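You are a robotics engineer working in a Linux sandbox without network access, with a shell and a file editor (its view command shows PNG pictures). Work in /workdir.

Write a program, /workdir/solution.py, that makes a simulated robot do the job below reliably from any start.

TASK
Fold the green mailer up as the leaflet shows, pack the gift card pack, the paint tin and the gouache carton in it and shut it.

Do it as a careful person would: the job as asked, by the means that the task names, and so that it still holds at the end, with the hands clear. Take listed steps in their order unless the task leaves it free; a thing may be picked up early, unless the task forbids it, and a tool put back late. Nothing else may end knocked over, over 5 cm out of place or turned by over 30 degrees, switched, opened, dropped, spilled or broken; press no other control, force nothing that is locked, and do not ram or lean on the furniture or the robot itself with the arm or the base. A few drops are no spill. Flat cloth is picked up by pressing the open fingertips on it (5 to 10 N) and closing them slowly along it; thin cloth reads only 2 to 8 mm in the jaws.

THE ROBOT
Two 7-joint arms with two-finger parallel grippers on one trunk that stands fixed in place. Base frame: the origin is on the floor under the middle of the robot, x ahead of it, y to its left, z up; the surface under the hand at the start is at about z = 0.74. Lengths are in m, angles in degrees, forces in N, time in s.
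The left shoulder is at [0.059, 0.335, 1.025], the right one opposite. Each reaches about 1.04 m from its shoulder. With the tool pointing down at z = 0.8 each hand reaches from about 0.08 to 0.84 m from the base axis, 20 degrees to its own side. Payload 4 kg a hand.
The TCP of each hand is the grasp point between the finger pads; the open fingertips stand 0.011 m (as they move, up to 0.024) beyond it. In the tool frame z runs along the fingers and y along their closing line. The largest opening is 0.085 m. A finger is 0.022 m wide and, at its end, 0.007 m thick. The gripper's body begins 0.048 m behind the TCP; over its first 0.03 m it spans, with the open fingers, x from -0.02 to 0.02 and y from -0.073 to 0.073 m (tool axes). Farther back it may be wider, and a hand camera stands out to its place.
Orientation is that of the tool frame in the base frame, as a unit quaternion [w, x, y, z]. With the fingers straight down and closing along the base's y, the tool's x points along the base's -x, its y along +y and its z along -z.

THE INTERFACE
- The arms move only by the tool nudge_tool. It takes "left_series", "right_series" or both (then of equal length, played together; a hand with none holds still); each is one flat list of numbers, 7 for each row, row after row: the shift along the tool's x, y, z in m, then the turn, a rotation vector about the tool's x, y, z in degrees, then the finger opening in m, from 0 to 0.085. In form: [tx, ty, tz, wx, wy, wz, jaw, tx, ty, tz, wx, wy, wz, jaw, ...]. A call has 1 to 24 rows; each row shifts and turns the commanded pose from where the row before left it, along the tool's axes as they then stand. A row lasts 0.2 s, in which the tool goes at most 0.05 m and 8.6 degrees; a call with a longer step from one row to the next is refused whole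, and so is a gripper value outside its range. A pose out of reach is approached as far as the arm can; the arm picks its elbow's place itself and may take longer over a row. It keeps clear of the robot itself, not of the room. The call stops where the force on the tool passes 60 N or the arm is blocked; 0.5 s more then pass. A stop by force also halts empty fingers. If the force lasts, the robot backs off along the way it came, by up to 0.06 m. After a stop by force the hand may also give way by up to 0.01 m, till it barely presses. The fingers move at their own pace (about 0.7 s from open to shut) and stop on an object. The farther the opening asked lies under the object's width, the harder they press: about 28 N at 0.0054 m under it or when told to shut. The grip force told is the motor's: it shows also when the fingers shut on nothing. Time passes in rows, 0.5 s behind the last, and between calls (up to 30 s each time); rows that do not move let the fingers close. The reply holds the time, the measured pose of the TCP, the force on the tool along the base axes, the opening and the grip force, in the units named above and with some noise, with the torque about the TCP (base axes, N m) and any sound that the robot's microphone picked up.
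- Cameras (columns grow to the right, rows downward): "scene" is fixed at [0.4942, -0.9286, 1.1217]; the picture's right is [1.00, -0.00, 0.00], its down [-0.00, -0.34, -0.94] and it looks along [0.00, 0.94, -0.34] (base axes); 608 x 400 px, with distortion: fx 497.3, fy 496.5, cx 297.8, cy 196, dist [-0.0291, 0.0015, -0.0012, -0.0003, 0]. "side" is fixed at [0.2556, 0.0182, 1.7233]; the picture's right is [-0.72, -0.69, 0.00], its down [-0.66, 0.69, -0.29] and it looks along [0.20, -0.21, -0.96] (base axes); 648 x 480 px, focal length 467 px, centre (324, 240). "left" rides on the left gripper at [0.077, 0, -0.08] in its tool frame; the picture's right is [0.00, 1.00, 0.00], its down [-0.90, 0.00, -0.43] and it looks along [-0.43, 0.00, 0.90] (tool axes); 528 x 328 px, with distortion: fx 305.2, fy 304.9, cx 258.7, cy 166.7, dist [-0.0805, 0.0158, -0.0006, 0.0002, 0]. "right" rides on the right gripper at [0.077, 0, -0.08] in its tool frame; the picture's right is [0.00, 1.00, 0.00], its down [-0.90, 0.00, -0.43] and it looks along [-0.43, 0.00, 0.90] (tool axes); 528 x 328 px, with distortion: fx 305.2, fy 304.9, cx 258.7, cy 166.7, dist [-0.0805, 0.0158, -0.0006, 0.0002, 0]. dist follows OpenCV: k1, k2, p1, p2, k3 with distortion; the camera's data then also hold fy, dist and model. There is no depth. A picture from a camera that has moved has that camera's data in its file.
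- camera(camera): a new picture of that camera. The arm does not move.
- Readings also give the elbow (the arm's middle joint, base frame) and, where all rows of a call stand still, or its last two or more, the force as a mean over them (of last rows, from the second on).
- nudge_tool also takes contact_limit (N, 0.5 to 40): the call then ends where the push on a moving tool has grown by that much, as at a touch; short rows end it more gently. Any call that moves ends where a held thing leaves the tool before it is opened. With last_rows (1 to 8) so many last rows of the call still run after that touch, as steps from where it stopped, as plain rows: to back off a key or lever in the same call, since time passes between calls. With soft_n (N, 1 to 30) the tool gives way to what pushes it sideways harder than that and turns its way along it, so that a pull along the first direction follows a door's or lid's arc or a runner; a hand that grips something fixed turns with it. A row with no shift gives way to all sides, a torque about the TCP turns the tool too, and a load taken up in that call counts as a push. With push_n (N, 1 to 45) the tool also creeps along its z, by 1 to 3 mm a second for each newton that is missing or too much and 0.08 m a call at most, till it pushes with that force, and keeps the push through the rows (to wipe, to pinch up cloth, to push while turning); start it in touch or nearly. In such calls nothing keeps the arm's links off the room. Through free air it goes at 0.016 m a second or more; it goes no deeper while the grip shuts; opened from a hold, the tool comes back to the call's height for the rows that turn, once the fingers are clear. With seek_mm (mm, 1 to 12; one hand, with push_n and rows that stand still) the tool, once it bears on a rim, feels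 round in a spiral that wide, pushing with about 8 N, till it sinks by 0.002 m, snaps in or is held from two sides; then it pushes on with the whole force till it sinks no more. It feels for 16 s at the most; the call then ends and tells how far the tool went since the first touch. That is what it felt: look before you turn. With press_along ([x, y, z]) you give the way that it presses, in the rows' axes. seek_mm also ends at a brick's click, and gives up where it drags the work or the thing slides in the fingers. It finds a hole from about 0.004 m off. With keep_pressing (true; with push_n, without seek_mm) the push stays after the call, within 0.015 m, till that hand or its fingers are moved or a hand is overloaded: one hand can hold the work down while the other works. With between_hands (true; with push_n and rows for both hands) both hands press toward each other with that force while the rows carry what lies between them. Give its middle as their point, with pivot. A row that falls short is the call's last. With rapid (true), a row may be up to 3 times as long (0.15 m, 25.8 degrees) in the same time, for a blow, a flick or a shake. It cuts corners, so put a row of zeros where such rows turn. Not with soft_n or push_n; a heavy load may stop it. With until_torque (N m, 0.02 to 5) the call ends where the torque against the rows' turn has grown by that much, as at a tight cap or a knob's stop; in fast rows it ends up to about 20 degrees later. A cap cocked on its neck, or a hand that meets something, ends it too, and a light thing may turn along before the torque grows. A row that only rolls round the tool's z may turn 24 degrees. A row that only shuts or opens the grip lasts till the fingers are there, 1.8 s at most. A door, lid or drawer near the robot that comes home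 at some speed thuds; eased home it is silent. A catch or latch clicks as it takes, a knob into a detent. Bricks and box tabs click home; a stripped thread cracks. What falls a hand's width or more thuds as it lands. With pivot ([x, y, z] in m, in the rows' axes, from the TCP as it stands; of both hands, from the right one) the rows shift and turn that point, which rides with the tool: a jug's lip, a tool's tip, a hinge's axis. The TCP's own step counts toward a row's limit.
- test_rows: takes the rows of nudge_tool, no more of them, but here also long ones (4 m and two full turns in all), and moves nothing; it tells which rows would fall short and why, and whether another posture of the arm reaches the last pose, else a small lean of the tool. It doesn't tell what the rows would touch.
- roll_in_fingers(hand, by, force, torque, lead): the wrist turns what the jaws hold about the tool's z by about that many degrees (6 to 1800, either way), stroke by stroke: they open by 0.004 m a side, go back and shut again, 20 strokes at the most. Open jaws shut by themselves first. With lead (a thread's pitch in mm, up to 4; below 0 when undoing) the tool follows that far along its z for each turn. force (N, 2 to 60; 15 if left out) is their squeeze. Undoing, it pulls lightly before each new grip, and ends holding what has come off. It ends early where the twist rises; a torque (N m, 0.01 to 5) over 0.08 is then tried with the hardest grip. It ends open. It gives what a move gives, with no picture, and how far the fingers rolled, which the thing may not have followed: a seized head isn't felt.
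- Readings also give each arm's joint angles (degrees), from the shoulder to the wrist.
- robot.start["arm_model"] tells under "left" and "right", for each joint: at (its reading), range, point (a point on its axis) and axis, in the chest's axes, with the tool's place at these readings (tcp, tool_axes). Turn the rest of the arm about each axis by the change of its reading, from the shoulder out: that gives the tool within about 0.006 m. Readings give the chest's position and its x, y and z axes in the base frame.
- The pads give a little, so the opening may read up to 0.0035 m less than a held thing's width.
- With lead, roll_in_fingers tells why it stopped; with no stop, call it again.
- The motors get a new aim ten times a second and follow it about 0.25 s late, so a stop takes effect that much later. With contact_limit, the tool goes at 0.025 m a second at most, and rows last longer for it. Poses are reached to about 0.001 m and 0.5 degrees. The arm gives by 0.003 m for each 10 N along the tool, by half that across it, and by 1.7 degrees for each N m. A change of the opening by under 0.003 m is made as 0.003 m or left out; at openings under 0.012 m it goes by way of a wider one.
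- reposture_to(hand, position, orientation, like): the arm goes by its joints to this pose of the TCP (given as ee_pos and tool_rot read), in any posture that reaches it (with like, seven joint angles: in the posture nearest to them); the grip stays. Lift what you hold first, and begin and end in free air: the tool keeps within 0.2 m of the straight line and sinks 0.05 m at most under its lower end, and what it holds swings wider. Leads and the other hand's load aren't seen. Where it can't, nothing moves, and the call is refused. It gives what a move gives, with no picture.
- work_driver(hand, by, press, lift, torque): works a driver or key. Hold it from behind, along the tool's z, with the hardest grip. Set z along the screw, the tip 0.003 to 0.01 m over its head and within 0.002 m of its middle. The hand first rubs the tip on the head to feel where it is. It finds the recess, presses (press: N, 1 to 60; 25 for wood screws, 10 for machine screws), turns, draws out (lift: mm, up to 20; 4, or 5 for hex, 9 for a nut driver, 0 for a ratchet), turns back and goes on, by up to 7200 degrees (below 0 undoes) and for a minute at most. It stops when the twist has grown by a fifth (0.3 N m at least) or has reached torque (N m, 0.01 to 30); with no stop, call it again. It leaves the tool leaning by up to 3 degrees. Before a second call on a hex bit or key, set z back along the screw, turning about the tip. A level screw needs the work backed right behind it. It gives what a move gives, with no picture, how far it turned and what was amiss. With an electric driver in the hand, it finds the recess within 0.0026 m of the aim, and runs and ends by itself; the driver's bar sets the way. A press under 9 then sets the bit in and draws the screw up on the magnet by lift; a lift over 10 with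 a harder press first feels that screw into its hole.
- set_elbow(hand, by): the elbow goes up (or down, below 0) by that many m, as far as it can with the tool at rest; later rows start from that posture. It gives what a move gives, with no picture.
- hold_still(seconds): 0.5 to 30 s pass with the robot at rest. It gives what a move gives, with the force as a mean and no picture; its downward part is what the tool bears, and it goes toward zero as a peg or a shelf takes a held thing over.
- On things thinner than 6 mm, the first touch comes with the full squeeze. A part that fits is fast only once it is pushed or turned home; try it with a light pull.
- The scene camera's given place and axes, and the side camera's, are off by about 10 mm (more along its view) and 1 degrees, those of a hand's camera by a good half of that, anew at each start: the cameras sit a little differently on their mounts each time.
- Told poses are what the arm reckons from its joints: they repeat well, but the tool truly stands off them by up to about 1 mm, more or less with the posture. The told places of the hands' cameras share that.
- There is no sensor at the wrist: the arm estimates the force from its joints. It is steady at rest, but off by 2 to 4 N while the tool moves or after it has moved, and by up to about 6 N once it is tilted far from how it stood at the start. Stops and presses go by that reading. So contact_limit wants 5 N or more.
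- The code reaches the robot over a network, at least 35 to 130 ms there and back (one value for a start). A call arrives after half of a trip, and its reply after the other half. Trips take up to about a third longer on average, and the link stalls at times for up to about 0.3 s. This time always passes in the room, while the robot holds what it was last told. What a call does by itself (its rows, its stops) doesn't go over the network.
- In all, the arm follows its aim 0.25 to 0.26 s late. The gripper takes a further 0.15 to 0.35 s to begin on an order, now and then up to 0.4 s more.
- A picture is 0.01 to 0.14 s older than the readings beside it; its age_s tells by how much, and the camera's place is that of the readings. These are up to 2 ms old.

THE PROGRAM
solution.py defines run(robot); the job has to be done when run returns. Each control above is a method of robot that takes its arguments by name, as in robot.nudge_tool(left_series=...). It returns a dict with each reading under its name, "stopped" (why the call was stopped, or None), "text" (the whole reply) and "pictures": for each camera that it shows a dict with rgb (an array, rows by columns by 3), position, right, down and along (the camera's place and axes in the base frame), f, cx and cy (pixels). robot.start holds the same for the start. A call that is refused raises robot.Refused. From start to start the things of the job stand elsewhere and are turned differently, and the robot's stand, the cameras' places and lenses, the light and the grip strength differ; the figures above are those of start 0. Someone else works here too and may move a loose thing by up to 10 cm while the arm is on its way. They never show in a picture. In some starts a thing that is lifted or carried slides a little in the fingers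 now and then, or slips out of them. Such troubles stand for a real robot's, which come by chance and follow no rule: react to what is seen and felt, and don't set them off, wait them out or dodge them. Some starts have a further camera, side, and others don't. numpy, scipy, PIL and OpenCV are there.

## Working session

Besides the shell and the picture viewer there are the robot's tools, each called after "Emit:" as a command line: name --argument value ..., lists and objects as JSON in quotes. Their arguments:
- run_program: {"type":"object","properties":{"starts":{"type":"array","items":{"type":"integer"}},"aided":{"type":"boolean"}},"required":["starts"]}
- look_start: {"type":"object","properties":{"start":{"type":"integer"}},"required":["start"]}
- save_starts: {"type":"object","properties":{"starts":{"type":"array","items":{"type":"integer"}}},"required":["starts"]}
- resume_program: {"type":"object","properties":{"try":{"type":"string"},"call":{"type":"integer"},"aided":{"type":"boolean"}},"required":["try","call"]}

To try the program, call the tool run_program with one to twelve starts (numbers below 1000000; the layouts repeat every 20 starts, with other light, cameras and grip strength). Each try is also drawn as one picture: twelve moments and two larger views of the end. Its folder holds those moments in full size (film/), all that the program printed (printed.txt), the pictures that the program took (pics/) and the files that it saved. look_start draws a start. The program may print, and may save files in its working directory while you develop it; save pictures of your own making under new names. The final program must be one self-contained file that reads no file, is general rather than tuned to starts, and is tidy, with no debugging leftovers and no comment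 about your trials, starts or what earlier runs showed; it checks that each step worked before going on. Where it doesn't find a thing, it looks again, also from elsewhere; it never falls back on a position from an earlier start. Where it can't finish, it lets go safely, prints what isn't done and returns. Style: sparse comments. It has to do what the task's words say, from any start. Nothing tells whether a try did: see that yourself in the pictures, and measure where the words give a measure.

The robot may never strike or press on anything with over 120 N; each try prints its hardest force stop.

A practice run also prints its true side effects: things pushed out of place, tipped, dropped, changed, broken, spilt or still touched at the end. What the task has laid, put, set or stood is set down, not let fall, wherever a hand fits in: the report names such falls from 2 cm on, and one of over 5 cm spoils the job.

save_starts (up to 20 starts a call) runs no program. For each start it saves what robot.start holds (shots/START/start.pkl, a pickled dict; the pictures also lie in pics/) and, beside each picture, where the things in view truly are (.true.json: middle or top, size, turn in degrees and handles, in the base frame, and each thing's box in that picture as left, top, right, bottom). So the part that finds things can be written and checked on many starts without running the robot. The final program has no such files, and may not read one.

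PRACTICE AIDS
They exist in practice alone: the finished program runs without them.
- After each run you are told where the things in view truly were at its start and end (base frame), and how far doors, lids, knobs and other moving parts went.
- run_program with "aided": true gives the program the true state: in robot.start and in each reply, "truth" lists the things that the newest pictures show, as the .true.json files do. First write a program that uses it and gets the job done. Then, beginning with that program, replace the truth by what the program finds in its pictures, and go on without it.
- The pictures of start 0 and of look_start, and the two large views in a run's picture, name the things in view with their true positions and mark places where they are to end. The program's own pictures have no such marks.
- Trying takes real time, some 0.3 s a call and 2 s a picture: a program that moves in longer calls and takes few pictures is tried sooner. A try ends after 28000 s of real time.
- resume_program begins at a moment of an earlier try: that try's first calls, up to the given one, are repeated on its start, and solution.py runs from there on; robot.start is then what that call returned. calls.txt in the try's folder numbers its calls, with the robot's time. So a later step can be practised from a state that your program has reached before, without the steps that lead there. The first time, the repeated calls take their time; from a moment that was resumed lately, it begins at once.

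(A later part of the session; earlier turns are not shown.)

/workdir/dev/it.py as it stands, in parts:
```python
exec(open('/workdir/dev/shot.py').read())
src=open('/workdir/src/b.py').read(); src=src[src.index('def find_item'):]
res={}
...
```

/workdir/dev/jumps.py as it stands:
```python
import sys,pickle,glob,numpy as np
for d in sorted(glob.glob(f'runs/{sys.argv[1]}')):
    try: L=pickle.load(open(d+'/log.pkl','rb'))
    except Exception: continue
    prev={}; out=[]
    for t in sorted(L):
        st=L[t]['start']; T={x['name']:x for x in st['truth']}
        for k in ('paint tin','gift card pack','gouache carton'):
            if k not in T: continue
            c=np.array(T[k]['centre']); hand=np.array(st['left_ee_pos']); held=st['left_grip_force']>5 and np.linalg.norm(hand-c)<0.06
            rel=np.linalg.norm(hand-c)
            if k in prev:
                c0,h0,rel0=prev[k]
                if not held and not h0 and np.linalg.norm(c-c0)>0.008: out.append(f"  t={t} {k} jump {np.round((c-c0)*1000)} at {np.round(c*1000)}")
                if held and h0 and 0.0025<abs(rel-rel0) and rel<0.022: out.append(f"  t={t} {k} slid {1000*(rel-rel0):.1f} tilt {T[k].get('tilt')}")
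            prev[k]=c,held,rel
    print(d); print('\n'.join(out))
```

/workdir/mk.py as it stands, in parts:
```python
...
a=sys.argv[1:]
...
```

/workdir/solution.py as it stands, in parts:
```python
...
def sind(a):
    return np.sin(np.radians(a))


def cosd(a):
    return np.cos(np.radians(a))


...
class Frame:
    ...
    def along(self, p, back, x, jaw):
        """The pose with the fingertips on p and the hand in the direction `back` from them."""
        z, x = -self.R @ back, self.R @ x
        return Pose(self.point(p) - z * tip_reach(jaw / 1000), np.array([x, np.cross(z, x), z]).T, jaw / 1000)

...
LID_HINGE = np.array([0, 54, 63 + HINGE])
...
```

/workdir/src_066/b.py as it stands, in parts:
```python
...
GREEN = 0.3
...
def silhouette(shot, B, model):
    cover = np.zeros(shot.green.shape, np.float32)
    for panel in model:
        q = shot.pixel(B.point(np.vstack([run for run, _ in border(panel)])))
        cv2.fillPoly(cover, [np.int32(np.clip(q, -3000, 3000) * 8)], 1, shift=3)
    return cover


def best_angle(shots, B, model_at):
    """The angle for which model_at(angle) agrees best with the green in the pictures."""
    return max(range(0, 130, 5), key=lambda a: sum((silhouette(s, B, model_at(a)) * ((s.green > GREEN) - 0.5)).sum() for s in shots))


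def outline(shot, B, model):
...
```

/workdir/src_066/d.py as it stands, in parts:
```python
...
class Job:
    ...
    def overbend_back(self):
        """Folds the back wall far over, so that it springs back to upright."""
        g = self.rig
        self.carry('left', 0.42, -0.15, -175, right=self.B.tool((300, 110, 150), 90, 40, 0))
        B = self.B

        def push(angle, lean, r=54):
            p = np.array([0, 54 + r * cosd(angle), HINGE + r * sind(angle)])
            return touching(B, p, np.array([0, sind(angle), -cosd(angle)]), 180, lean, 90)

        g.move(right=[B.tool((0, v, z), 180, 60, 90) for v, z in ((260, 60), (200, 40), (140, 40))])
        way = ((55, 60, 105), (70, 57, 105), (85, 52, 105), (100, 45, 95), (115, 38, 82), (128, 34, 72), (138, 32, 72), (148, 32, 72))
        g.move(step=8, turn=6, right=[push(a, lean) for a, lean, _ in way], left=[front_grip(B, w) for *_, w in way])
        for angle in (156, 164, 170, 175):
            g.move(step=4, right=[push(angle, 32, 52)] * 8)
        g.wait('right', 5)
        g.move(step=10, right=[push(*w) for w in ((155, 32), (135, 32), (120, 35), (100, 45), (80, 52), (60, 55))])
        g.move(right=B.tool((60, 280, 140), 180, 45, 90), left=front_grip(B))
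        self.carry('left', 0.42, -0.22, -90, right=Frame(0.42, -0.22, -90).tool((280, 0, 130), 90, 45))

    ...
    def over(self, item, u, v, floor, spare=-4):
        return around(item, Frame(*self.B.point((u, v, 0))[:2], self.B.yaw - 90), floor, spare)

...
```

```bash
cd /workdir && sed -n 330,700p src/d.py; cat mk.py
```

```text
        """Takes a panel loosely between the fingers, swings it to `top` and leaves it at `rest`."""
        g = self.rig
        g.move(**{hand: [moved(drawn(fork(0, 70), 100), Z * 25), drawn(fork(0, 70), 65)]})
        g.move(step=15, **{hand: [fork(0, j) for j in (70, 30, 14)]})
        g.move(**{hand: fork(0, jaw)})
        g.move(**{hand: [fork(a, jaw) for a in np.linspace(0, top, 18)]})
        g.move(**{hand: [fork(a, jaw) for a in np.linspace(top, rest, 10)]})
        g.move(step=15, **{hand: [fork(rest, 20), drawn(fork(rest, 20), 70)]})

    def fold_wing(self, B):
        out, face = lid_way(-27), lid_way(63)

        def fork(angle, jaw):
            e = cosd(angle) * X + sind(angle) * face
            return B.along(LID_HINGE + 77 * X + 62 * out + 28 * e, cosd(20) * out + sind(20) * e, sind(20) * out - cosd(20) * e, jaw)

        self.swing_panel(hands(B)[0], fork, 7, 130, 65)

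    def fold_flap(self, B):
        def fork(angle, jaw):
            e = lid_way(angle - 27)
            p = LID_HINGE + LID_LENGTH * lid_way(-27) + 40 * e + 20 * X
            return B.along(p, cosd(48) * e + sind(48) * X, cosd(48) * X - sind(48) * e, jaw)

        self.swing_panel(hands(B)[0], fork, 6, 108, 55)

    def crease_wing(self, B):
        """Squeezes the wing flat onto the lid, so that it springs back to square."""
        g, h, out, face = self.rig, hands(B)[0], lid_way(-28), lid_way(62)

        def at(u, behind, jaw=38):
            p = LID_HINGE + (u + 4.6) * X + 52 * out + (jaw / 2 - behind) * face
            return B.along(p, cosd(25) * X + sind(25) * out, cosd(25) * out - sind(25) * X, jaw)

        g.move(**{h: B.tool((150, 70, 200), 90, 30, 20, 38)})
        g.move(**{h: [moved(at(140, 12), Z * 25), at(122, 12)]})
        g.move(step=6, **{h: [at(96, 12), at(78, 8), at(58, 5)]})
        g.move(step=5, **{h: [at(56, 3, 22), at(42, 3, 22)]})
        g.move(**{h: [at(42, 2, jaw) for jaw in (14, 9, 9)]})
        g.wait(h, 3)
        g.move(step=15, **{h: [at(42, 4, 22), at(50, 6, 36), at(100, 6, 36), at(130, 6, 36)]})
        g.move(**{h: B.tool((160, 30, 170), 90, 25, 0, 38)})

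    def fold_lid_parts(self):
        g = self.rig
        self.carry('right', *HOME, left=moved(g.aim['left'], (0, 90, 0)))
        self.pinch_front(self.B.mirrored(-1))
        self.let_go('right')
        self.fold_wing(self.B)
        self.crease_wing(self.B)
        self.let_go('left')
        g.move(left=self.B.mirrored(-1).tool((200, -20, 150), 90, 20))
        self.pinch_front(self.B)
        self.carry('right', 0.42, -0.11, -90, left=moved(g.aim['left'], (0, 110, 0)))
        self.fold_wing(self.B.mirrored(-1))
        self.carry('right', 0.44, -0.22, -90)
        self.fold_flap(self.B.mirrored(-1))
        self.carry('right', 0.42, -0.32, -90)
        self.crease_wing(self.B.mirrored(-1))
        self.carry('right', *HOME, left=moved(g.aim['left'], (0, 110, 0)))
        self.let_go('right')

    def lid_parts(self):
        g = self.rig
        for _ in range(2):
            self.fold_lid_parts()
            self.bring_home()
            g.move(**{hands(B)[0]: [B.tool((200, -60, 230), -30, 30, -30, 85)] * 2 for B in (self.B, self.B.mirrored(-1))})
            shots = g.look(*HANDS)
            if all(best_angle(shots, self.B, lambda a: box_panels(**{part: a})) >= least
                   for part, least in (('flap', 25), ('right', 45), ('left', 45))):
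                return
            self.pinch_front(self.B)
        raise Trouble("the lid's wings and flap do not stay folded")

    # -- packing

    def watch(self, u=150, v=-45, z=175):
        self.rig.move(right=[self.B.tool((u, v, z), -20, 18, -10, 85)] * 2)

    def box_at_home(self):
        return self.unmoved(OPEN_BOX, ['right'], 0.55, 6, 3)

    def sight_box(self):
        for place in ((150, -45, 175), (190, -90, 240), (140, -120, 300)):
            self.watch(*place)
            B = self.sight(OPEN_BOX, ['right'], 0.65)
            if B:
                return B
        raise Trouble('the mailer is not to be seen')

    def bring_home(self):
        """Looks at the open mailer and, if it has been moved, carries it back."""
        for _ in range(3):
            self.watch()
            if self.box_at_home():
                return
            for _ in range(2):
                self.B = self.sight_box()
            self.pinch_front(self.B)
            self.carry('right', *HOME)
            self.let_go('right')
        raise Trouble('the mailer does not stay in its place')

    def seek(self, item):
        """Looks over the table for the item, from one place after another."""
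        g = self.rig
        for x, y, az in ((0.45, 0.15, -90), (0.42, 0.2, 180), (0.45, 0.3, 90), (0.42, 0, 180), (0.42, -0.1, -90)):
            g.move(left=moved(g.aim['left'], Z * max(0, 1050 - 1000 * g.aim['left'].p[2])))
            g.move(left=[upright(x, y, 1.05, az)] * 2)
            F, match = find_item(g.look('left')[0], item, (0.45, y), 230, 4)
            if match > 0.55:
                return F
        raise Trouble(f'the {item.name} is not to be seen')

    def in_box(self, F):
        return (np.abs(self.B.local(F.o)[:2]) < (80, 53)).all()

    def over(self, item, u, v, floor, spare=-4):
        return around(item, Frame(*self.B.point((u, v, 0))[:2], self.B.yaw - 90), floor, spare)

    def grips(self, item):
        return abs(self.rig.opening('left') - item.width) < 2.6

    def grasp(self, item, F, floor, spare):
        """Goes down about the item and grips it. `load` is then the item as it lies, flat or on its side."""
        g = self.rig
        g.go(step=5, touch=8, left=around(item, F, floor, spare))
        short = max(0, 1000 * (g.pose('left').p - g.aim['left'].p)[2])
        if short > 5:
            return False
        for lying in (item, item._replace(width=item.tall, tall=item.width)):
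            g.go(left=[around(lying, F, floor + short, s) for s in (4, -4, -4)])
            if self.grips(lying):
                self.load = lying
                return True
        g.move(left=[jawed(g.cmd['left'], item.width + spare)] * 2)
        return False

    def approach(self, item, F):
        """Hovers over the item in two stages. Returns where it is seen, or None, and whether the hand is over it."""
        for floor in (105, 35):
            self.rig.move(left=around(item, F, floor, 24))
            seen, match = find_item(self.rig.look('left')[0], item, F.o, 120, TRAY)
            if match < 0.5:
                return None, False
            if np.linalg.norm(seen.o - F.o) > 0.012:
                return seen, False
            F = seen if floor > 100 else F
        return F, True

    def drag(self, item, F, mm):
        """Slides the item sideways under the fingertips, to make room for the fingers beside it."""
        g = self.rig
        g.move(left=[F.tool((0, 0, item.tall + z), 0) for z in (60, 60, 60, 15)])
        g.go(step=3, touch=7, left=F.tool((0, 0, item.tall - 4), 0))
        g.move(step=5, left=moved(g.cmd['left'], F.R @ (0, mm, -1)))
        g.move(left=drawn(g.cmd['left'], 60))

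    def pick(self, item):
        """Takes the item up from the tray or the table; False if it lies in the mailer."""
        g, F, shifts = self.rig, None, [0, 28, -56, 56]
        for _ in range(12):
            F = F or self.seek(item)
            if self.in_box(F):
                return False
            F, over_it = self.approach(item, F)
            if over_it and self.grasp(item, F, TRAY, 18):
                return True
            g.move(left=drawn(g.cmd['left'], 50))
            shift = over_it and shifts and shifts.pop(0)
            if shift:
                self.drag(item, F, shift)
        raise Trouble(f'the {item.name} could not be picked up')

    def bring(self, *way, **how):
        """Moves the load; False if it has slipped out."""
        self.rig.go(left=list(way), **how)
        if not self.grips(self.load):
            self.load = None
        return bool(self.load)

    def bring_over(self):
        """Takes the load over the front wall to above its seat, once the mailer is seen in its place."""
        parked, (u, v, _) = drawn(self.rig.cmd['left'], 35), self.load.seat
        way = [self.over(self.load, *p) for p in ((-190, -55, 45), (-170, -55, 82), (-40, -55, 82), (u, -30, 82), (u, v, 80))]
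        for _ in range(3):
            if not (self.bring(parked) and self.bring(way[0])):
                return False
            if self.box_at_home():
                if not self.bring(*way[1:]):
                    return False
                if self.box_at_home():
                    return True
                if not self.bring(*way[::-1]):
                    return False
            if not self.bring(parked):
                return False
            self.bring_home()
        raise Trouble('the mailer does not stay in its place')

    def set_down(self):
        g, item, (u, v, floor) = self.rig, self.load, self.load.seat
        seated = (self.bring(self.over(item, u, v, floor + 18), step=15, touch=15)
                  and self.bring(self.over(item, u, v, floor - 3), step=3, touch=7))
        g.move(left=[jawed(g.cmd['left'], item.width + 7)] * 3)
        self.load = None
        return seated

    def look_in(self, item):
        """Where the item lies in the mailer, or None."""
        g = self.rig
        u, _, z = self.B.local(g.cmd['left'].p)
        g.move(left=moved(g.cmd['left'], Z * max(0, 100 - z)))
        way = [(-190, -55, max(z, 100)), (-190, -55, 100), (-40, -55, 100)] if u < -100 or z > 150 else []
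        g.move(left=[self.over(item, *p, 7) for p in way + [(item.seat[0], -30, 100)] * 2])
        F, match = find_item(g.look('left')[0], item, self.B.o, 70, item.seat[2])
        return F if match > 0.45 and self.in_box(F) else None

    def reseat(self, item, F, laid):
        """Sets an item that fell in or lies off its seat down anew; False if there is no need or no room for the hand."""
        (u, v, floor), place = item.seat, self.B.local(F.o)[:2]
        azimuth = wrap(2 * (F.yaw - self.B.yaw), -210) / 2
        hand = np.abs(rot(Z, azimuth)[:2, 1]) * (item.width / 2 + 34 - floor / 2)
        seated = laid and np.linalg.norm(place - (u, v)) < 9 and abs(azimuth + 90) < 9
        if seated or azimuth > 30 or (np.abs(place) + hand > (88, 60)).any():
            return False
        F = Frame(*F.o[:2], self.B.yaw + azimuth)
        self.rig.move(left=around(item, F, 80, 12))
        if self.grasp(item, F, floor, 12):
            if self.bring(around(self.load, F, floor + 25), self.over(self.load, u, v, floor + 25), step=10):
                self.set_down()
        return True

    def pack(self, item):
        for _ in range(4):
            picked = self.pick(item)
            laid = picked and self.bring_over() and self.set_down()
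            F = self.look_in(item)
            for again in (False, True):
                if F and self.reseat(item, F, laid or again):
                    F = self.look_in(item) or F
            self.rig.move(left=[self.over(item, u, -55, 100, 7) for u in (-40, -190)])
            if F or laid or not picked:
                return
        raise Trouble(f'the {item.name} could not be packed')

    def pack_all(self):
        self.bring_home()
        for item in GOODS:
            self.pack(item)

    # -- shutting

    def brace(self):
        """Pinches the left wall, which squares the mailer to the hand, then holds it down with one finger."""
        g = self.rig

        def astride(z, jaw):
            return self.B.mirrored(-1).tool((84.6, -10, z), 90, 20, -90, jaw)

        def press(z):
            return self.B.mirrored(-1).tool((85.5, -10, z), 90, 38, 0, 20, (0, -10, 0))

        for _ in range(3):
            self.bring_home()
            self.B = self.sight_box()
            g.move(left=[moved(astride(110, 30), self.B.R @ (-70, -30, 0)), astride(95, 30)])
            if self.box_at_home():
                g.move(step=10, left=[astride(48, jaw) for jaw in (30, 14, 0, 0)])
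                pinched = self.holds('left', 7, 12)
                g.move(step=10, left=[astride(48, 20)] * 4 + [astride(80, 20), press(72)])
                g.move(step=3, left=press(58))
                if pinched and g.pose('left').p[2] - g.aim['left'].p[2] > 0.003:
                    g.steady = {'left'}
                    return
            self.unbrace()
        raise Trouble('the mailer could not be held down')

    def unbrace(self):
        g = self.rig
        g.steady = set()
        g.move(step=15, left=moved(g.aim['left'], Z * 30))
        g.move(left=moved(g.aim['left'], self.B.R @ (-55, 0, 55)))

    def close_lid(self):
        """Leads the flap in and presses the lid down. Returns how far (mm) it stood proud under the finger."""
        g, B, jaw = self.rig, self.B, 45

        def lead(lid, flap, r, lean, gap=0):
            n, y = lid_way(lid + flap - 90), lid_way(90 - lean)
            p = LID_HINGE + LID_LENGTH * lid_way(lid) + r * lid_way(lid + flap)
            return B.tool(p + n * (HINGE + gap + 3.5 * abs(n @ y)) - y * (3.5 + jaw / 2), 0, lean, 90, jaw)

        def press(lid, lean, jaw=62, gap=0):
            p = LID_HINGE + 63 * lid_way(lid) + lid_way(lid - 90) * (HINGE + gap - 3) + lid_way(90 - lean) * jaw / 2
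            return B.tool(p, 0, lean, 90, jaw)

        g.move(right=B.tool((150, 70, 235), 0, 10, 30, jaw))
        g.move(right=[moved(lead(-27, 52, 36, 15, 20), Z * 45), lead(-27, 52, 36, 15, 14)])
        g.move(step=6, right=[lead(*w) for w in ((-27, 52, 36, 15), (-12, 58, 36, 10), (3, 64, 36, 5), (15, 71, 36, 1),
                                                  (25, 80, 36, -2), (35, 91, 36, -5))])
        for w in ((45, 105, 36, -6), (52, 117, 36, -8), (58, 115, 36, -13), (64, 110, 32, -15), (70, 105, 25, -11), (75, 101, 18, -7)):
            g.move(step=6, right=lead(*w))
        g.move(step=4, right=[press(76, -7, 52), press(78, -6)])
        for w in ((85, -2), (90, 0), (94, 0)):
            g.move(step=4, right=press(*w))
        g.wait('right', 3)
        proud = (g.pose('right').p - press(90, 0).p)[2] * 1000
        g.move(step=8, right=press(90, 0, gap=50))
        return proud

    def lid_angle(self):
        self.watch()
        self.B = self.sight(SHUT_BOX, ['right'], 0.6) or self.B
        return best_angle(self.rig.look('right'), self.B, lambda a: box_panels(a - 30, 90 if a > 105 else 48)) - 30

    def reopen(self, lid):
        """Swings a lid whose flap has stayed outside back open."""
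        def under(angle, u=40):
            return self.B.tool(LID_HINGE + 126 * lid_way(angle) + u * X, 90, 76)

        self.rig.move(right=[moved(under(lid + 32, 150), Z * 60), under(lid + 32, 120)])
        self.rig.move(step=10, right=[under(a) for a in np.linspace(lid + 32, -35, 12)] + [under(15), under(15, 150)])

    def shut(self):
        for _ in range(3):
            self.brace()
            proud = self.close_lid()
            lid = self.lid_angle()
            if lid < 70:
                self.reopen(lid)
            self.unbrace()
            if proud < 5 and lid >= 80 and self.lid_angle() >= 80:
                return
            if lid >= 70:
                break
        raise Trouble('the lid does not stay shut')

    def withdraw(self):
        g = self.rig
        g.steady, g.cmd = set(), {h: g.pose(h)._replace(jaw=g.cmd[h].jaw) for h in HANDS}
        if self.load:
            g.go(step=5, touch=8, left=moved(g.cmd['left'], -Z * 100))
        for h in HANDS:
            pose = jawed(g.pose(h), min(85, g.opening(h) + 16))
            g.go(**{h: [pose] * 3})
            g.go(step=10, touch=20, **{h: drawn(pose, 80)})


def run(robot):
    job = Job(robot)
    steps = [('find the blank', job.survey), ('raise the front wall', job.raise_front), ('raise the back wall', job.raise_back),
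             ('roll the right side', job.right_side), ('roll the left side', job.left_side),
             ("fold the lid's wings and flap", job.lid_parts), ('pack the goods', job.pack_all), ('shut the lid', job.shut)]
    for i, (_, step) in enumerate(steps):
        try:
            step()
        except Exception as why:
            print(f'Stopped, as {why}. Not done:', '; '.join(name for name, _ in steps[i:]))
            job.withdraw()
            return
    print('The mailer is folded, packed and shut.')
#!/usr/bin/env python3
"""mk.py final | mk.py dbg [-x extra.py] [-r rundir time first_step]"""
import sys,pickle,glob,os
a=sys.argv[1:]
src=''.join(open(f'src/{k}.py').read() for k in 'abcd')
if a[0]!='final':
    dbg=open('src/debug.py').read()
    if '-x' in a: dbg=dbg.replace('#EXTRA',open(a[a.index('-x')+1]).read())
    if '-r' in a:
        run,t,first=a[a.index('-r')+1:][:3]; d=glob.glob(f'runs/*{run}')[0]; t=float(t)
        calls=[l.split() for l in open(d+'/calls.txt')]
        c=min([c for c in calls if c[3]=='nudge_tool'],key=lambda c:abs(float(c[1])-t)); print('try',os.path.basename(d),'call',c[0],c[1])
        L=pickle.load(open(d+'/log.pkl','rb')); k=min(L,key=lambda k:abs(k-float(c[1]))); assert abs(k-float(c[1]))<0.5,k
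        import re
        names=re.findall(r'job\.(\w+)\)',src[src.index('def run('):src.index('for i, (_, step)')])
        dbg=dbg.replace('RESUME = None','RESUME = '+repr(L[k]['state'])).replace('SKIP = ()','SKIP = '+repr(names[:names.index(first)]))
        pickle.dump(L[k]['start'],open('v/resume.pkl','wb'))
    src+=dbg
open('solution.py','w').write(src)
```

```bash
cd /workdir && grep -nE "^\[(2[1-9][0-9]|30[0-5])\]|NOTE 2" runs/066_start36/trace.txt | cut -c1-210; python3 dev/jumps.py '066*' | tail -40
```

```text
196:[210] t=420.8 seek:933 | l [-360 31 299] w=85.0 | box 0,1,0 llw=96 l=-30 rlw=98 tf=48
198:[212] t=422.9 approach:966 | l [-413 58 110] w=78.1 gift [-412 56 12] -19 0 pain [-439 -30 12] -14 0 goua [-388 135 13] -15 0
200:[214] t=424.3 approach:966 | l [-413 58 40] w=78.1 gift [-412 56 12] -19 0 pain [-439 -30 12] -14 0 goua [-388 135 13] -15 0
202:[216] t=426.4 grasp:951 | l [-413 58 9] w=72.2 gift [-412 56 12] -19 0 pain [-439 -30 12] -14 0 goua [-388 135 13] -15 0
203:[217] t=428.3 grasp:956 | l [-413 59 8] w=54.0 gift [-411 58 12] -20 0 pain [-439 -30 12] -14 0 goua [-388 135 13] -15 0
204:[218] t=429.1 bring_over:1011 | l [-413 58 44] w=54.0 gift [-412 57 48] -20 0 pain [-439 -30 12] -14 0 goua [-388 135 13] -15 0
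205:[219] t=431.4 bring_over:1011 | l [-190 -54 50] w=54.0 gift [-190 -57 53] -90 0 pain [-439 -30 12] -14 0 goua [-388 135 13] -15 0
207:[221] t=434.1 bring_over:1014 | l [21 2 84] w=54.0 gift [21 0 88] -90 0 pain [-439 -30 12] -14 0 goua [-388 135 13] -15 0
209:[223] t=437.1 set_down:1027 | l [20 2 25] w=54.0 gift [20 0 28] -90 0 pain [-439 -30 12] -14 0 goua [-388 135 13] -15 0
210:[224] t=439.3 set_down:1028 | l [21 2 8] e=[1 0 3] F=[-1 0 5] w=54.0 gift [21 0 11] -90 0 pain [-439 -30 12] -14 0 goua [-388 135 13] -15 0
211:[225] t=441.3 set_down:1029 | l [21 2 9] e=[1 0 3] w=61.1 gift [23 0 11] -90 0 pain [-439 -30 12] -14 0 goua [-388 135 13] -15 0
212:[226] t=442.3 look_in:1037 | l [20 2 81] w=61.1 gift [23 -1 11] -90 0 pain [-439 -30 12] -14 0 goua [-388 135 13] -15 0
213:[227] t=443.4 look_in:1039 | l [20 -30 105] w=61.1 gift [23 -1 11] -90 0 pain [-439 -30 12] -14 0 goua [-388 135 13] -15 0
215:[229] t=445.5 pack:1066 | l [-189 -55 105] w=61.1 gift [23 -1 11] -90 0 pain [-439 -30 12] -14 0 goua [-388 135 13] -15 0
216:[230] t=447.1 seek:932 | l [-190 -54 292] w=61.1 | box 3,-0,0 llw=96 l=-30 rlw=98 tf=48
217:[231] t=450.2 seek:933 | l [-360 31 299] w=85.0 | box 3,-0,0 llw=96 l=-30 rlw=98 tf=48
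219:[233] t=452.5 approach:966 | l [-438 -27 111] w=74.4 gift [23 -1 11] -90 0 pain [-439 -30 12] -14 0 goua [-388 135 13] -15 0
221:[235] t=454.0 approach:966 | l [-439 -29 41] w=74.4 gift [23 -1 11] -90 0 pain [-439 -30 12] -14 0 goua [-388 135 13] -15 0
223:[237] t=456.1 grasp:951 | l [-439 -29 10] w=68.4 gift [23 -1 11] -90 0 pain [-439 -30 12] -14 0 goua [-388 135 13] -15 0
224:[238] t=457.5 grasp:956 | l [-439 -29 10] w=50.0 gift [23 -1 11] -90 0 pain [-439 -30 13] -14 0 goua [-388 135 13] -15 0
225:[239] t=458.4 bring_over:1011 | l [-438 -28 45] w=50.0 gift [23 -1 11] -90 0 pain [-439 -29 48] -14 0 goua [-388 135 13] -15 0
226: NOTE 240 ['stopped in row 5 (left hand): the held thing left the tool; the commanded pose is now the measured one']
227:[240] t=459.8 bring_over:1011 | l [-326 -40 47] e=[-136 15 -3] w=45.9 gift [23 -1 11] -90 0 pain [-392 -39 17] -33 6 goua [-388 135 13] -15 0
228:[241] t=460.7 look_in:1037 | l [-325 -40 78] w=45.9 gift [23 -1 11] -90 0 pain [-392 -39 17] -33 6 goua [-388 135 13] -15 0
229:[242] t=464.2 look_in:1039 | l [29 -30 106] w=57.3 gift [23 -1 11] -90 0 pain [-392 -39 17] -33 6 goua [-388 135 13] -15 0
231:[244] t=466.3 pack:1066 | l [-190 -55 107] w=57.3 gift [23 -1 11] -90 0 pain [-392 -39 17] -33 6 goua [-388 135 13] -15 0
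232:[245] t=467.8 seek:932 | l [-190 -56 290] w=57.3 | box 3,-0,0 llw=96 l=-30 rlw=98 tf=48
233:[246] t=471.0 seek:933 | l [-360 30 298] w=85.0 | box 3,-0,0 llw=96 l=-30 rlw=98 tf=48
235:[248] t=473.1 approach:966 | l [-391 -37 110] w=74.0 gift [23 -1 11] -90 0 pain [-392 -39 17] -33 6 goua [-388 135 13] -15 0
237:[250] t=474.4 approach:966 | l [-392 -38 40] w=74.0 gift [23 -1 11] -90 0 pain [-392 -39 17] -33 6 goua [-388 135 13] -15 0
239:[252] t=476.5 grasp:951 | l [-392 -38 10] w=68.1 gift [23 -1 11] -90 0 pain [-392 -39 17] -33 6 goua [-388 135 13] -15 0
240:[253] t=478.1 grasp:956 | l [-393 -38 10] w=50.3 gift [23 -1 11] -90 0 pain [-392 -39 17] -34 6 goua [-388 135 13] -15 0
241:[254] t=479.0 bring_over:1011 | l [-393 -38 45] w=50.3 gift [23 -1 11] -90 0 pain [-392 -39 52] -34 6 goua [-388 135 13] -15 0
242:[255] t=481.2 bring_over:1011 | l [-190 -55 51] w=50.3 gift [23 -1 11] -90 0 pain [-190 -56 57] -90 6 goua [-388 135 13] -15 0
244:[257] t=484.4 bring_over:1014 | l [29 2 86] w=50.3 gift [23 -1 11] -90 0 pain [29 0 92] -90 6 goua [-388 135 13] -15 0
246:[259] t=487.0 set_down:1027 | l [29 1 43] w=50.3 gift [23 -1 11] -90 0 pain [28 -1 49] -90 6 goua [-388 135 13] -15 0
247:[260] t=489.2 set_down:1028 | l [29 2 24] w=50.0 gift [23 -1 11] -90 0 pain [29 0 31] -90 5 goua [-388 135 13] -15 0
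248:[261] t=491.2 set_down:1029 | l [29 2 25] w=57.3 gift [23 -1 11] -90 0 pain [29 0 27] -90 0 goua [-388 135 13] -15 0
249:[262] t=492.3 look_in:1037 | l [29 1 80] w=57.3 gift [23 -1 11] -90 0 pain [29 0 27] -90 0 goua [-388 135 13] -15 0
250:[263] t=493.5 look_in:1039 | l [29 -30 106] w=57.3 gift [23 -1 11] -90 0 pain [29 0 27] -90 0 goua [-388 135 13] -15 0
252:[265] t=496.3 pack:1066 | l [-190 -55 106] w=57.3 gift [23 -1 11] -90 0 pain [29 0 27] -90 0 goua [-388 135 13] -15 0
253:[266] t=497.9 seek:932 | l [-190 -56 290] w=57.3 | box 3,-0,0 llw=96 l=-30 rlw=98 tf=48
254:[267] t=501.1 seek:933 | l [-360 30 298] w=85.0 | box 3,-0,0 llw=96 l=-30 rlw=98 tf=48
256:[269] t=504.2 approach:966 | l [-387 136 114] w=50.3 gift [23 -1 11] -90 0 pain [29 0 27] -90 0 goua [-388 135 13] -15 0
258:[271] t=505.5 approach:966 | l [-389 137 43] w=50.3 gift [23 -1 11] -90 0 pain [29 0 27] -90 0 goua [-388 135 13] -15 0
260:[273] t=507.6 grasp:951 | l [-390 137 13] w=44.4 gift [23 -1 11] -90 0 pain [29 0 27] -90 0 goua [-388 135 13] -15 0
261:[274] t=509.5 grasp:956 | l [-390 137 13] w=25.5 gift [23 -1 11] -90 0 pain [29 0 27] -90 0 goua [-388 136 14] -16 0
262:[275] t=511.0 bring_over:1011 | l [-390 137 47] w=25.5 gift [23 -1 11] -90 0 pain [29 0 27] -90 0 goua [-387 136 48] -16 0
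263: NOTE 276 ['stopped in row 5 (left hand): the held thing left the tool; the commanded pose is now the measured one']
264:[276] t=512.6 bring_over:1011 | l [-294 45 50] e=[-104 100 -3] w=21.5 gift [23 -1 11] -90 0 pain [29 0 27] -90 0 goua [-333 84 19] -36 7
265:[277] t=513.4 look_in:1037 | l [-295 46 76] w=21.5 gift [23 -1 11] -90 0 pain [29 0 27] -90 0 goua [-333 84 19] -36 7
266:[278] t=516.5 look_in:1039 | l [-32 -30 108] w=32.9 gift [23 -1 11] -90 0 pain [29 0 27] -90 0 goua [-333 84 19] -36 7
268:[280] t=518.4 pack:1066 | l [-190 -56 109] w=32.6 gift [23 -1 11] -90 0 pain [29 0 27] -90 0 goua [-333 84 19] -36 7
269:[281] t=520.0 seek:932 | l [-190 -55 288] w=32.9 | box 3,-0,0 llw=96 l=-30 rlw=98 tf=48
270:[282] t=523.1 seek:933 | l [-360 30 299] w=85.0 | box 3,-0,0 llw=96 l=-30 rlw=98 tf=48
272:[284] t=526.0 approach:966 | l [-333 85 113] w=50.3 gift [23 -1 11] -90 0 pain [29 0 27] -90 0 goua [-333 84 19] -36 7
274:[286] t=527.3 approach:966 | l [-334 87 45] w=50.3 gift [23 -1 11] -90 0 pain [29 0 27] -90 0 goua [-333 84 19] -36 7
276:[288] t=529.4 grasp:951 | l [-334 87 13] w=44.4 gift [23 -1 11] -90 0 pain [29 0 27] -90 0 goua [-333 84 19] -36 7
277:[289] t=530.8 grasp:956 | l [-334 87 14] w=25.9 gift [23 -1 11] -90 0 pain [29 0 27] -90 0 goua [-333 85 20] -36 7
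278:[290] t=532.3 bring_over:1011 | l [-334 87 48] w=25.9 gift [23 -1 11] -90 0 pain [29 0 27] -90 0 goua [-332 85 54] -36 7
279:[291] t=534.3 bring_over:1011 | l [-190 -55 53] w=25.9 gift [23 -1 11] -90 0 pain [29 0 27] -90 0 goua [-191 -58 60] -90 7
281:[293] t=536.6 bring_over:1014 | l [-32 1 88] w=25.9 gift [23 -1 11] -90 0 pain [29 0 27] -90 0 goua [-32 -2 94] -90 7
283:[295] t=539.7 set_down:1027 | l [-32 2 29] w=25.9 gift [23 -1 11] -90 0 pain [29 0 27] -90 0 goua [-32 -1 35] -90 7
284:[296] t=542.1 set_down:1028 | l [-31 1 10] e=[1 -1 3] w=25.5 gift [23 -1 11] -90 0 pain [29 0 27] -90 0 goua [-31 -2 16] -90 5
285:[297] t=543.6 set_down:1029 | l [-32 2 9] w=32.9 gift [25 -1 11] -90 0 pain [30 0 27] -90 0 goua [-35 -2 12] -90 0
286:[298] t=544.6 look_in:1037 | l [-32 2 77] w=32.9 gift [24 -1 11] -90 0 pain [30 0 27] -90 0 goua [-35 -2 12] -90 0
287:[299] t=545.8 look_in:1039 | l [-32 -31 108] w=32.9 gift [24 -1 11] -90 0 pain [30 0 27] -90 0 goua [-35 -2 12] -90 0
289:[301] t=547.6 pack:1066 | l [-190 -55 108] w=32.9 gift [24 -1 11] -90 0 pain [30 0 27] -90 0 goua [-35 -2 12] -90 0
290:[302] t=548.6 bring_home:918 | r [150 -45 175] w=85.0 | box -2,0,0 llw=96 rlw=98
292:[304] t=549.7 sight_box:909 | r [150 -45 175] w=85.0 | box -2,0,0 llw=96 rlw=98
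runs/066_start27

runs/066_start3

runs/066_start36

runs/066_start37

runs/066_start38

runs/066_start39

runs/066_start43

runs/066_start9
```

```bash
cd /workdir && ./mk.py final && wc solution.py && (python3 -m pyflakes solution.py || true) && awk 'length>125{print FILENAME": "FNR": "length}' solution.py && grep -nE "open\(|pickle|truth|print\(" solution.py; python3 - <<'E'
import ast,re,collections
s=open('/workdir/solution.py').read()
t=ast.parse(s)
names=[n.name for n in ast.walk(t) if isinstance(n,(ast.FunctionDef,ast.ClassDef))]+[x.id for n in t.body if isinstance(n,ast.Assign) for tg in n.targets for x in ast.walk(tg) if isinstance(x,ast.Name)]
for n in set(names):
    if len(re.findall(r'\b'+n+r'\b',s))<2: print('unused',n)
for f in ast.walk(t):
    if isinstance(f,ast.FunctionDef):
        st={x.id for x in ast.walk(f) if isinstance(x,ast.Name) and isinstance(x.ctx,ast.Store)}|{a.arg for a in f.args.args}
        ld={x.id for x in ast.walk(f) if isinstance(x,ast.Name) and isinstance(x.ctx,ast.Load)}
        u=st-ld-{'_','self'}
        if u: print(f.name,u)
E
```

```text
 1186  7029 53165 solution.py
solution.py: 243: 133
solution.py: 696: 134
solution.py: 838: 133
solution.py: 1009: 126
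solution.py: 1126: 135
solution.py: 1176: 128
1141:    def reopen(self, lid):
1155:                self.reopen(lid)
1183:            print(f'Stopped, as {why}. Not done:', '; '.join(name for name, _ in steps[i:]))
1186:    print('The mailer is folded, packed and shut.')
search {'row'}
python3.13: No module named pyflakes
```

```bash
cd /workdir && python3 - <<'E'
import re
def sub(f,a,b):
    s=open(f).read(); assert s.count(a)==1,(f,a); open(f,'w').write(s.replace(a,b))
sub('src/b.py','''    return max(range(0, 130, 5), key=lambda a: sum((silhouette(s, B, model_at(a)) * ((s.green > GREEN) - 0.5)).sum() for s in shots))
''','''    return max(range(0, 130, 5),
               key=lambda a: sum((silhouette(s, B, model_at(a)) * ((s.green > GREEN) - 0.5)).sum() for s in shots))
''')
sub('src/d.py','''(100, 45, 95), (115, 38, 82), (128, 34, 72), (138, 32, 72), (148, 32, 72))''','''(100, 45, 95), (115, 38, 82),
               (128, 34, 72), (138, 32, 72), (148, 32, 72))''')
sub('src/d.py','''            return B.along(LID_HINGE + 77 * X + 62 * out + 28 * e, cosd(20) * out + sind(20) * e, sind(20) * out - cosd(20) * e, jaw)
''','''            p = LID_HINGE + 77 * X + 62 * out + 28 * e
            return B.along(p, cosd(20) * out + sind(20) * e, sind(20) * out - cosd(20) * e, jaw)
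''')
sub('src/d.py','''        way = [self.over(self.load, *p) for p in ((-190, -55, 45), (-170, -55, 82), (-40, -55, 82), (u, -30, 82), (u, v, 80))]
''','''        way = [self.over(self.load, *p)
               for p in ((-190, -55, 45), (-170, -55, 82), (-40, -55, 82), (u, -30, 82), (u, v, 80))]
''')
sub('src/d.py','''(64, 110, 32, -15), (70, 105, 25, -11), (75, 101, 18, -7)):''','''(64, 110, 32, -15),
                  (70, 105, 25, -11), (75, 101, 18, -7)):''')
sub('src/d.py','''    steps = [('find the blank', job.survey), ('raise the front wall', job.raise_front), ('raise the back wall', job.raise_back),
             ('roll the right side', job.right_side), ('roll the left side', job.left_side),
             ("fold the lid's wings and flap", job.lid_parts), ('pack the goods', job.pack_all), ('shut the lid', job.shut)]
''','''    steps = [('find the blank', job.survey),
             ('raise the front wall', job.raise_front),
             ('raise the back wall', job.raise_back),
             ('roll the right side', job.right_side),
             ('roll the left side', job.left_side),
             ("fold the lid's wings and flap", job.lid_parts),
             ('pack the goods', job.pack_all),
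             ('shut the lid', job.shut)]
''')
E
./mk.py dbg && python3 dev/dry2.py 0 2>&1 | tail -8; ./mk.py final; python3 -c "import solution" ; tail -25 solution.py; md5sum solution.py; ls start0/pics
```

```text
== layout 0 0.265
DRY 1 survey 547 g.move(**{h: [upright(x, y, z, az)] * 3 for h, (x, y, az) in {'right q7': 169.06}
DRY 65 lock_side 771 g.move(step=3, **{h: [astride(z, width + 3)] * 2}) {'hands 19-13': 0.011}
DRY 117 swing_panel 828 g.move(**{hand: [moved(drawn(fork(0, 70), 100), Z * 25), dra {'right q6': 110.408}
238 calls 469 s
The mailer is folded, packed and shut.
            g.go(step=5, touch=8, left=moved(g.cmd['left'], -Z * 100))
        for h in HANDS:
            pose = jawed(g.pose(h), min(85, g.opening(h) + 16))
            g.go(**{h: [pose] * 3})
            g.go(step=10, touch=20, **{h: drawn(pose, 80)})


def run(robot):
    job = Job(robot)
    steps = [('find the blank', job.survey),
             ('raise the front wall', job.raise_front),
             ('raise the back wall', job.raise_back),
             ('roll the right side', job.right_side),
             ('roll the left side', job.left_side),
             ("fold the lid's wings and flap", job.lid_parts),
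             ('pack the goods', job.pack_all),
             ('shut the lid', job.shut)]
    for i, (_, step) in enumerate(steps):
        try:
            step()
        except Exception as why:
            print(f'Stopped, as {why}. Not done:', '; '.join(name for name, _ in steps[i:]))
            job.withdraw()
            return
    print('The mailer is folded, packed and shut.')
a9db7a30c6c779a10f892f88da7fb4b8  solution.py
000_left.json
000_left.png
000_right.json
000_right.png
000_scene.json
000_scene.png
000_side.json
000_side.png
```

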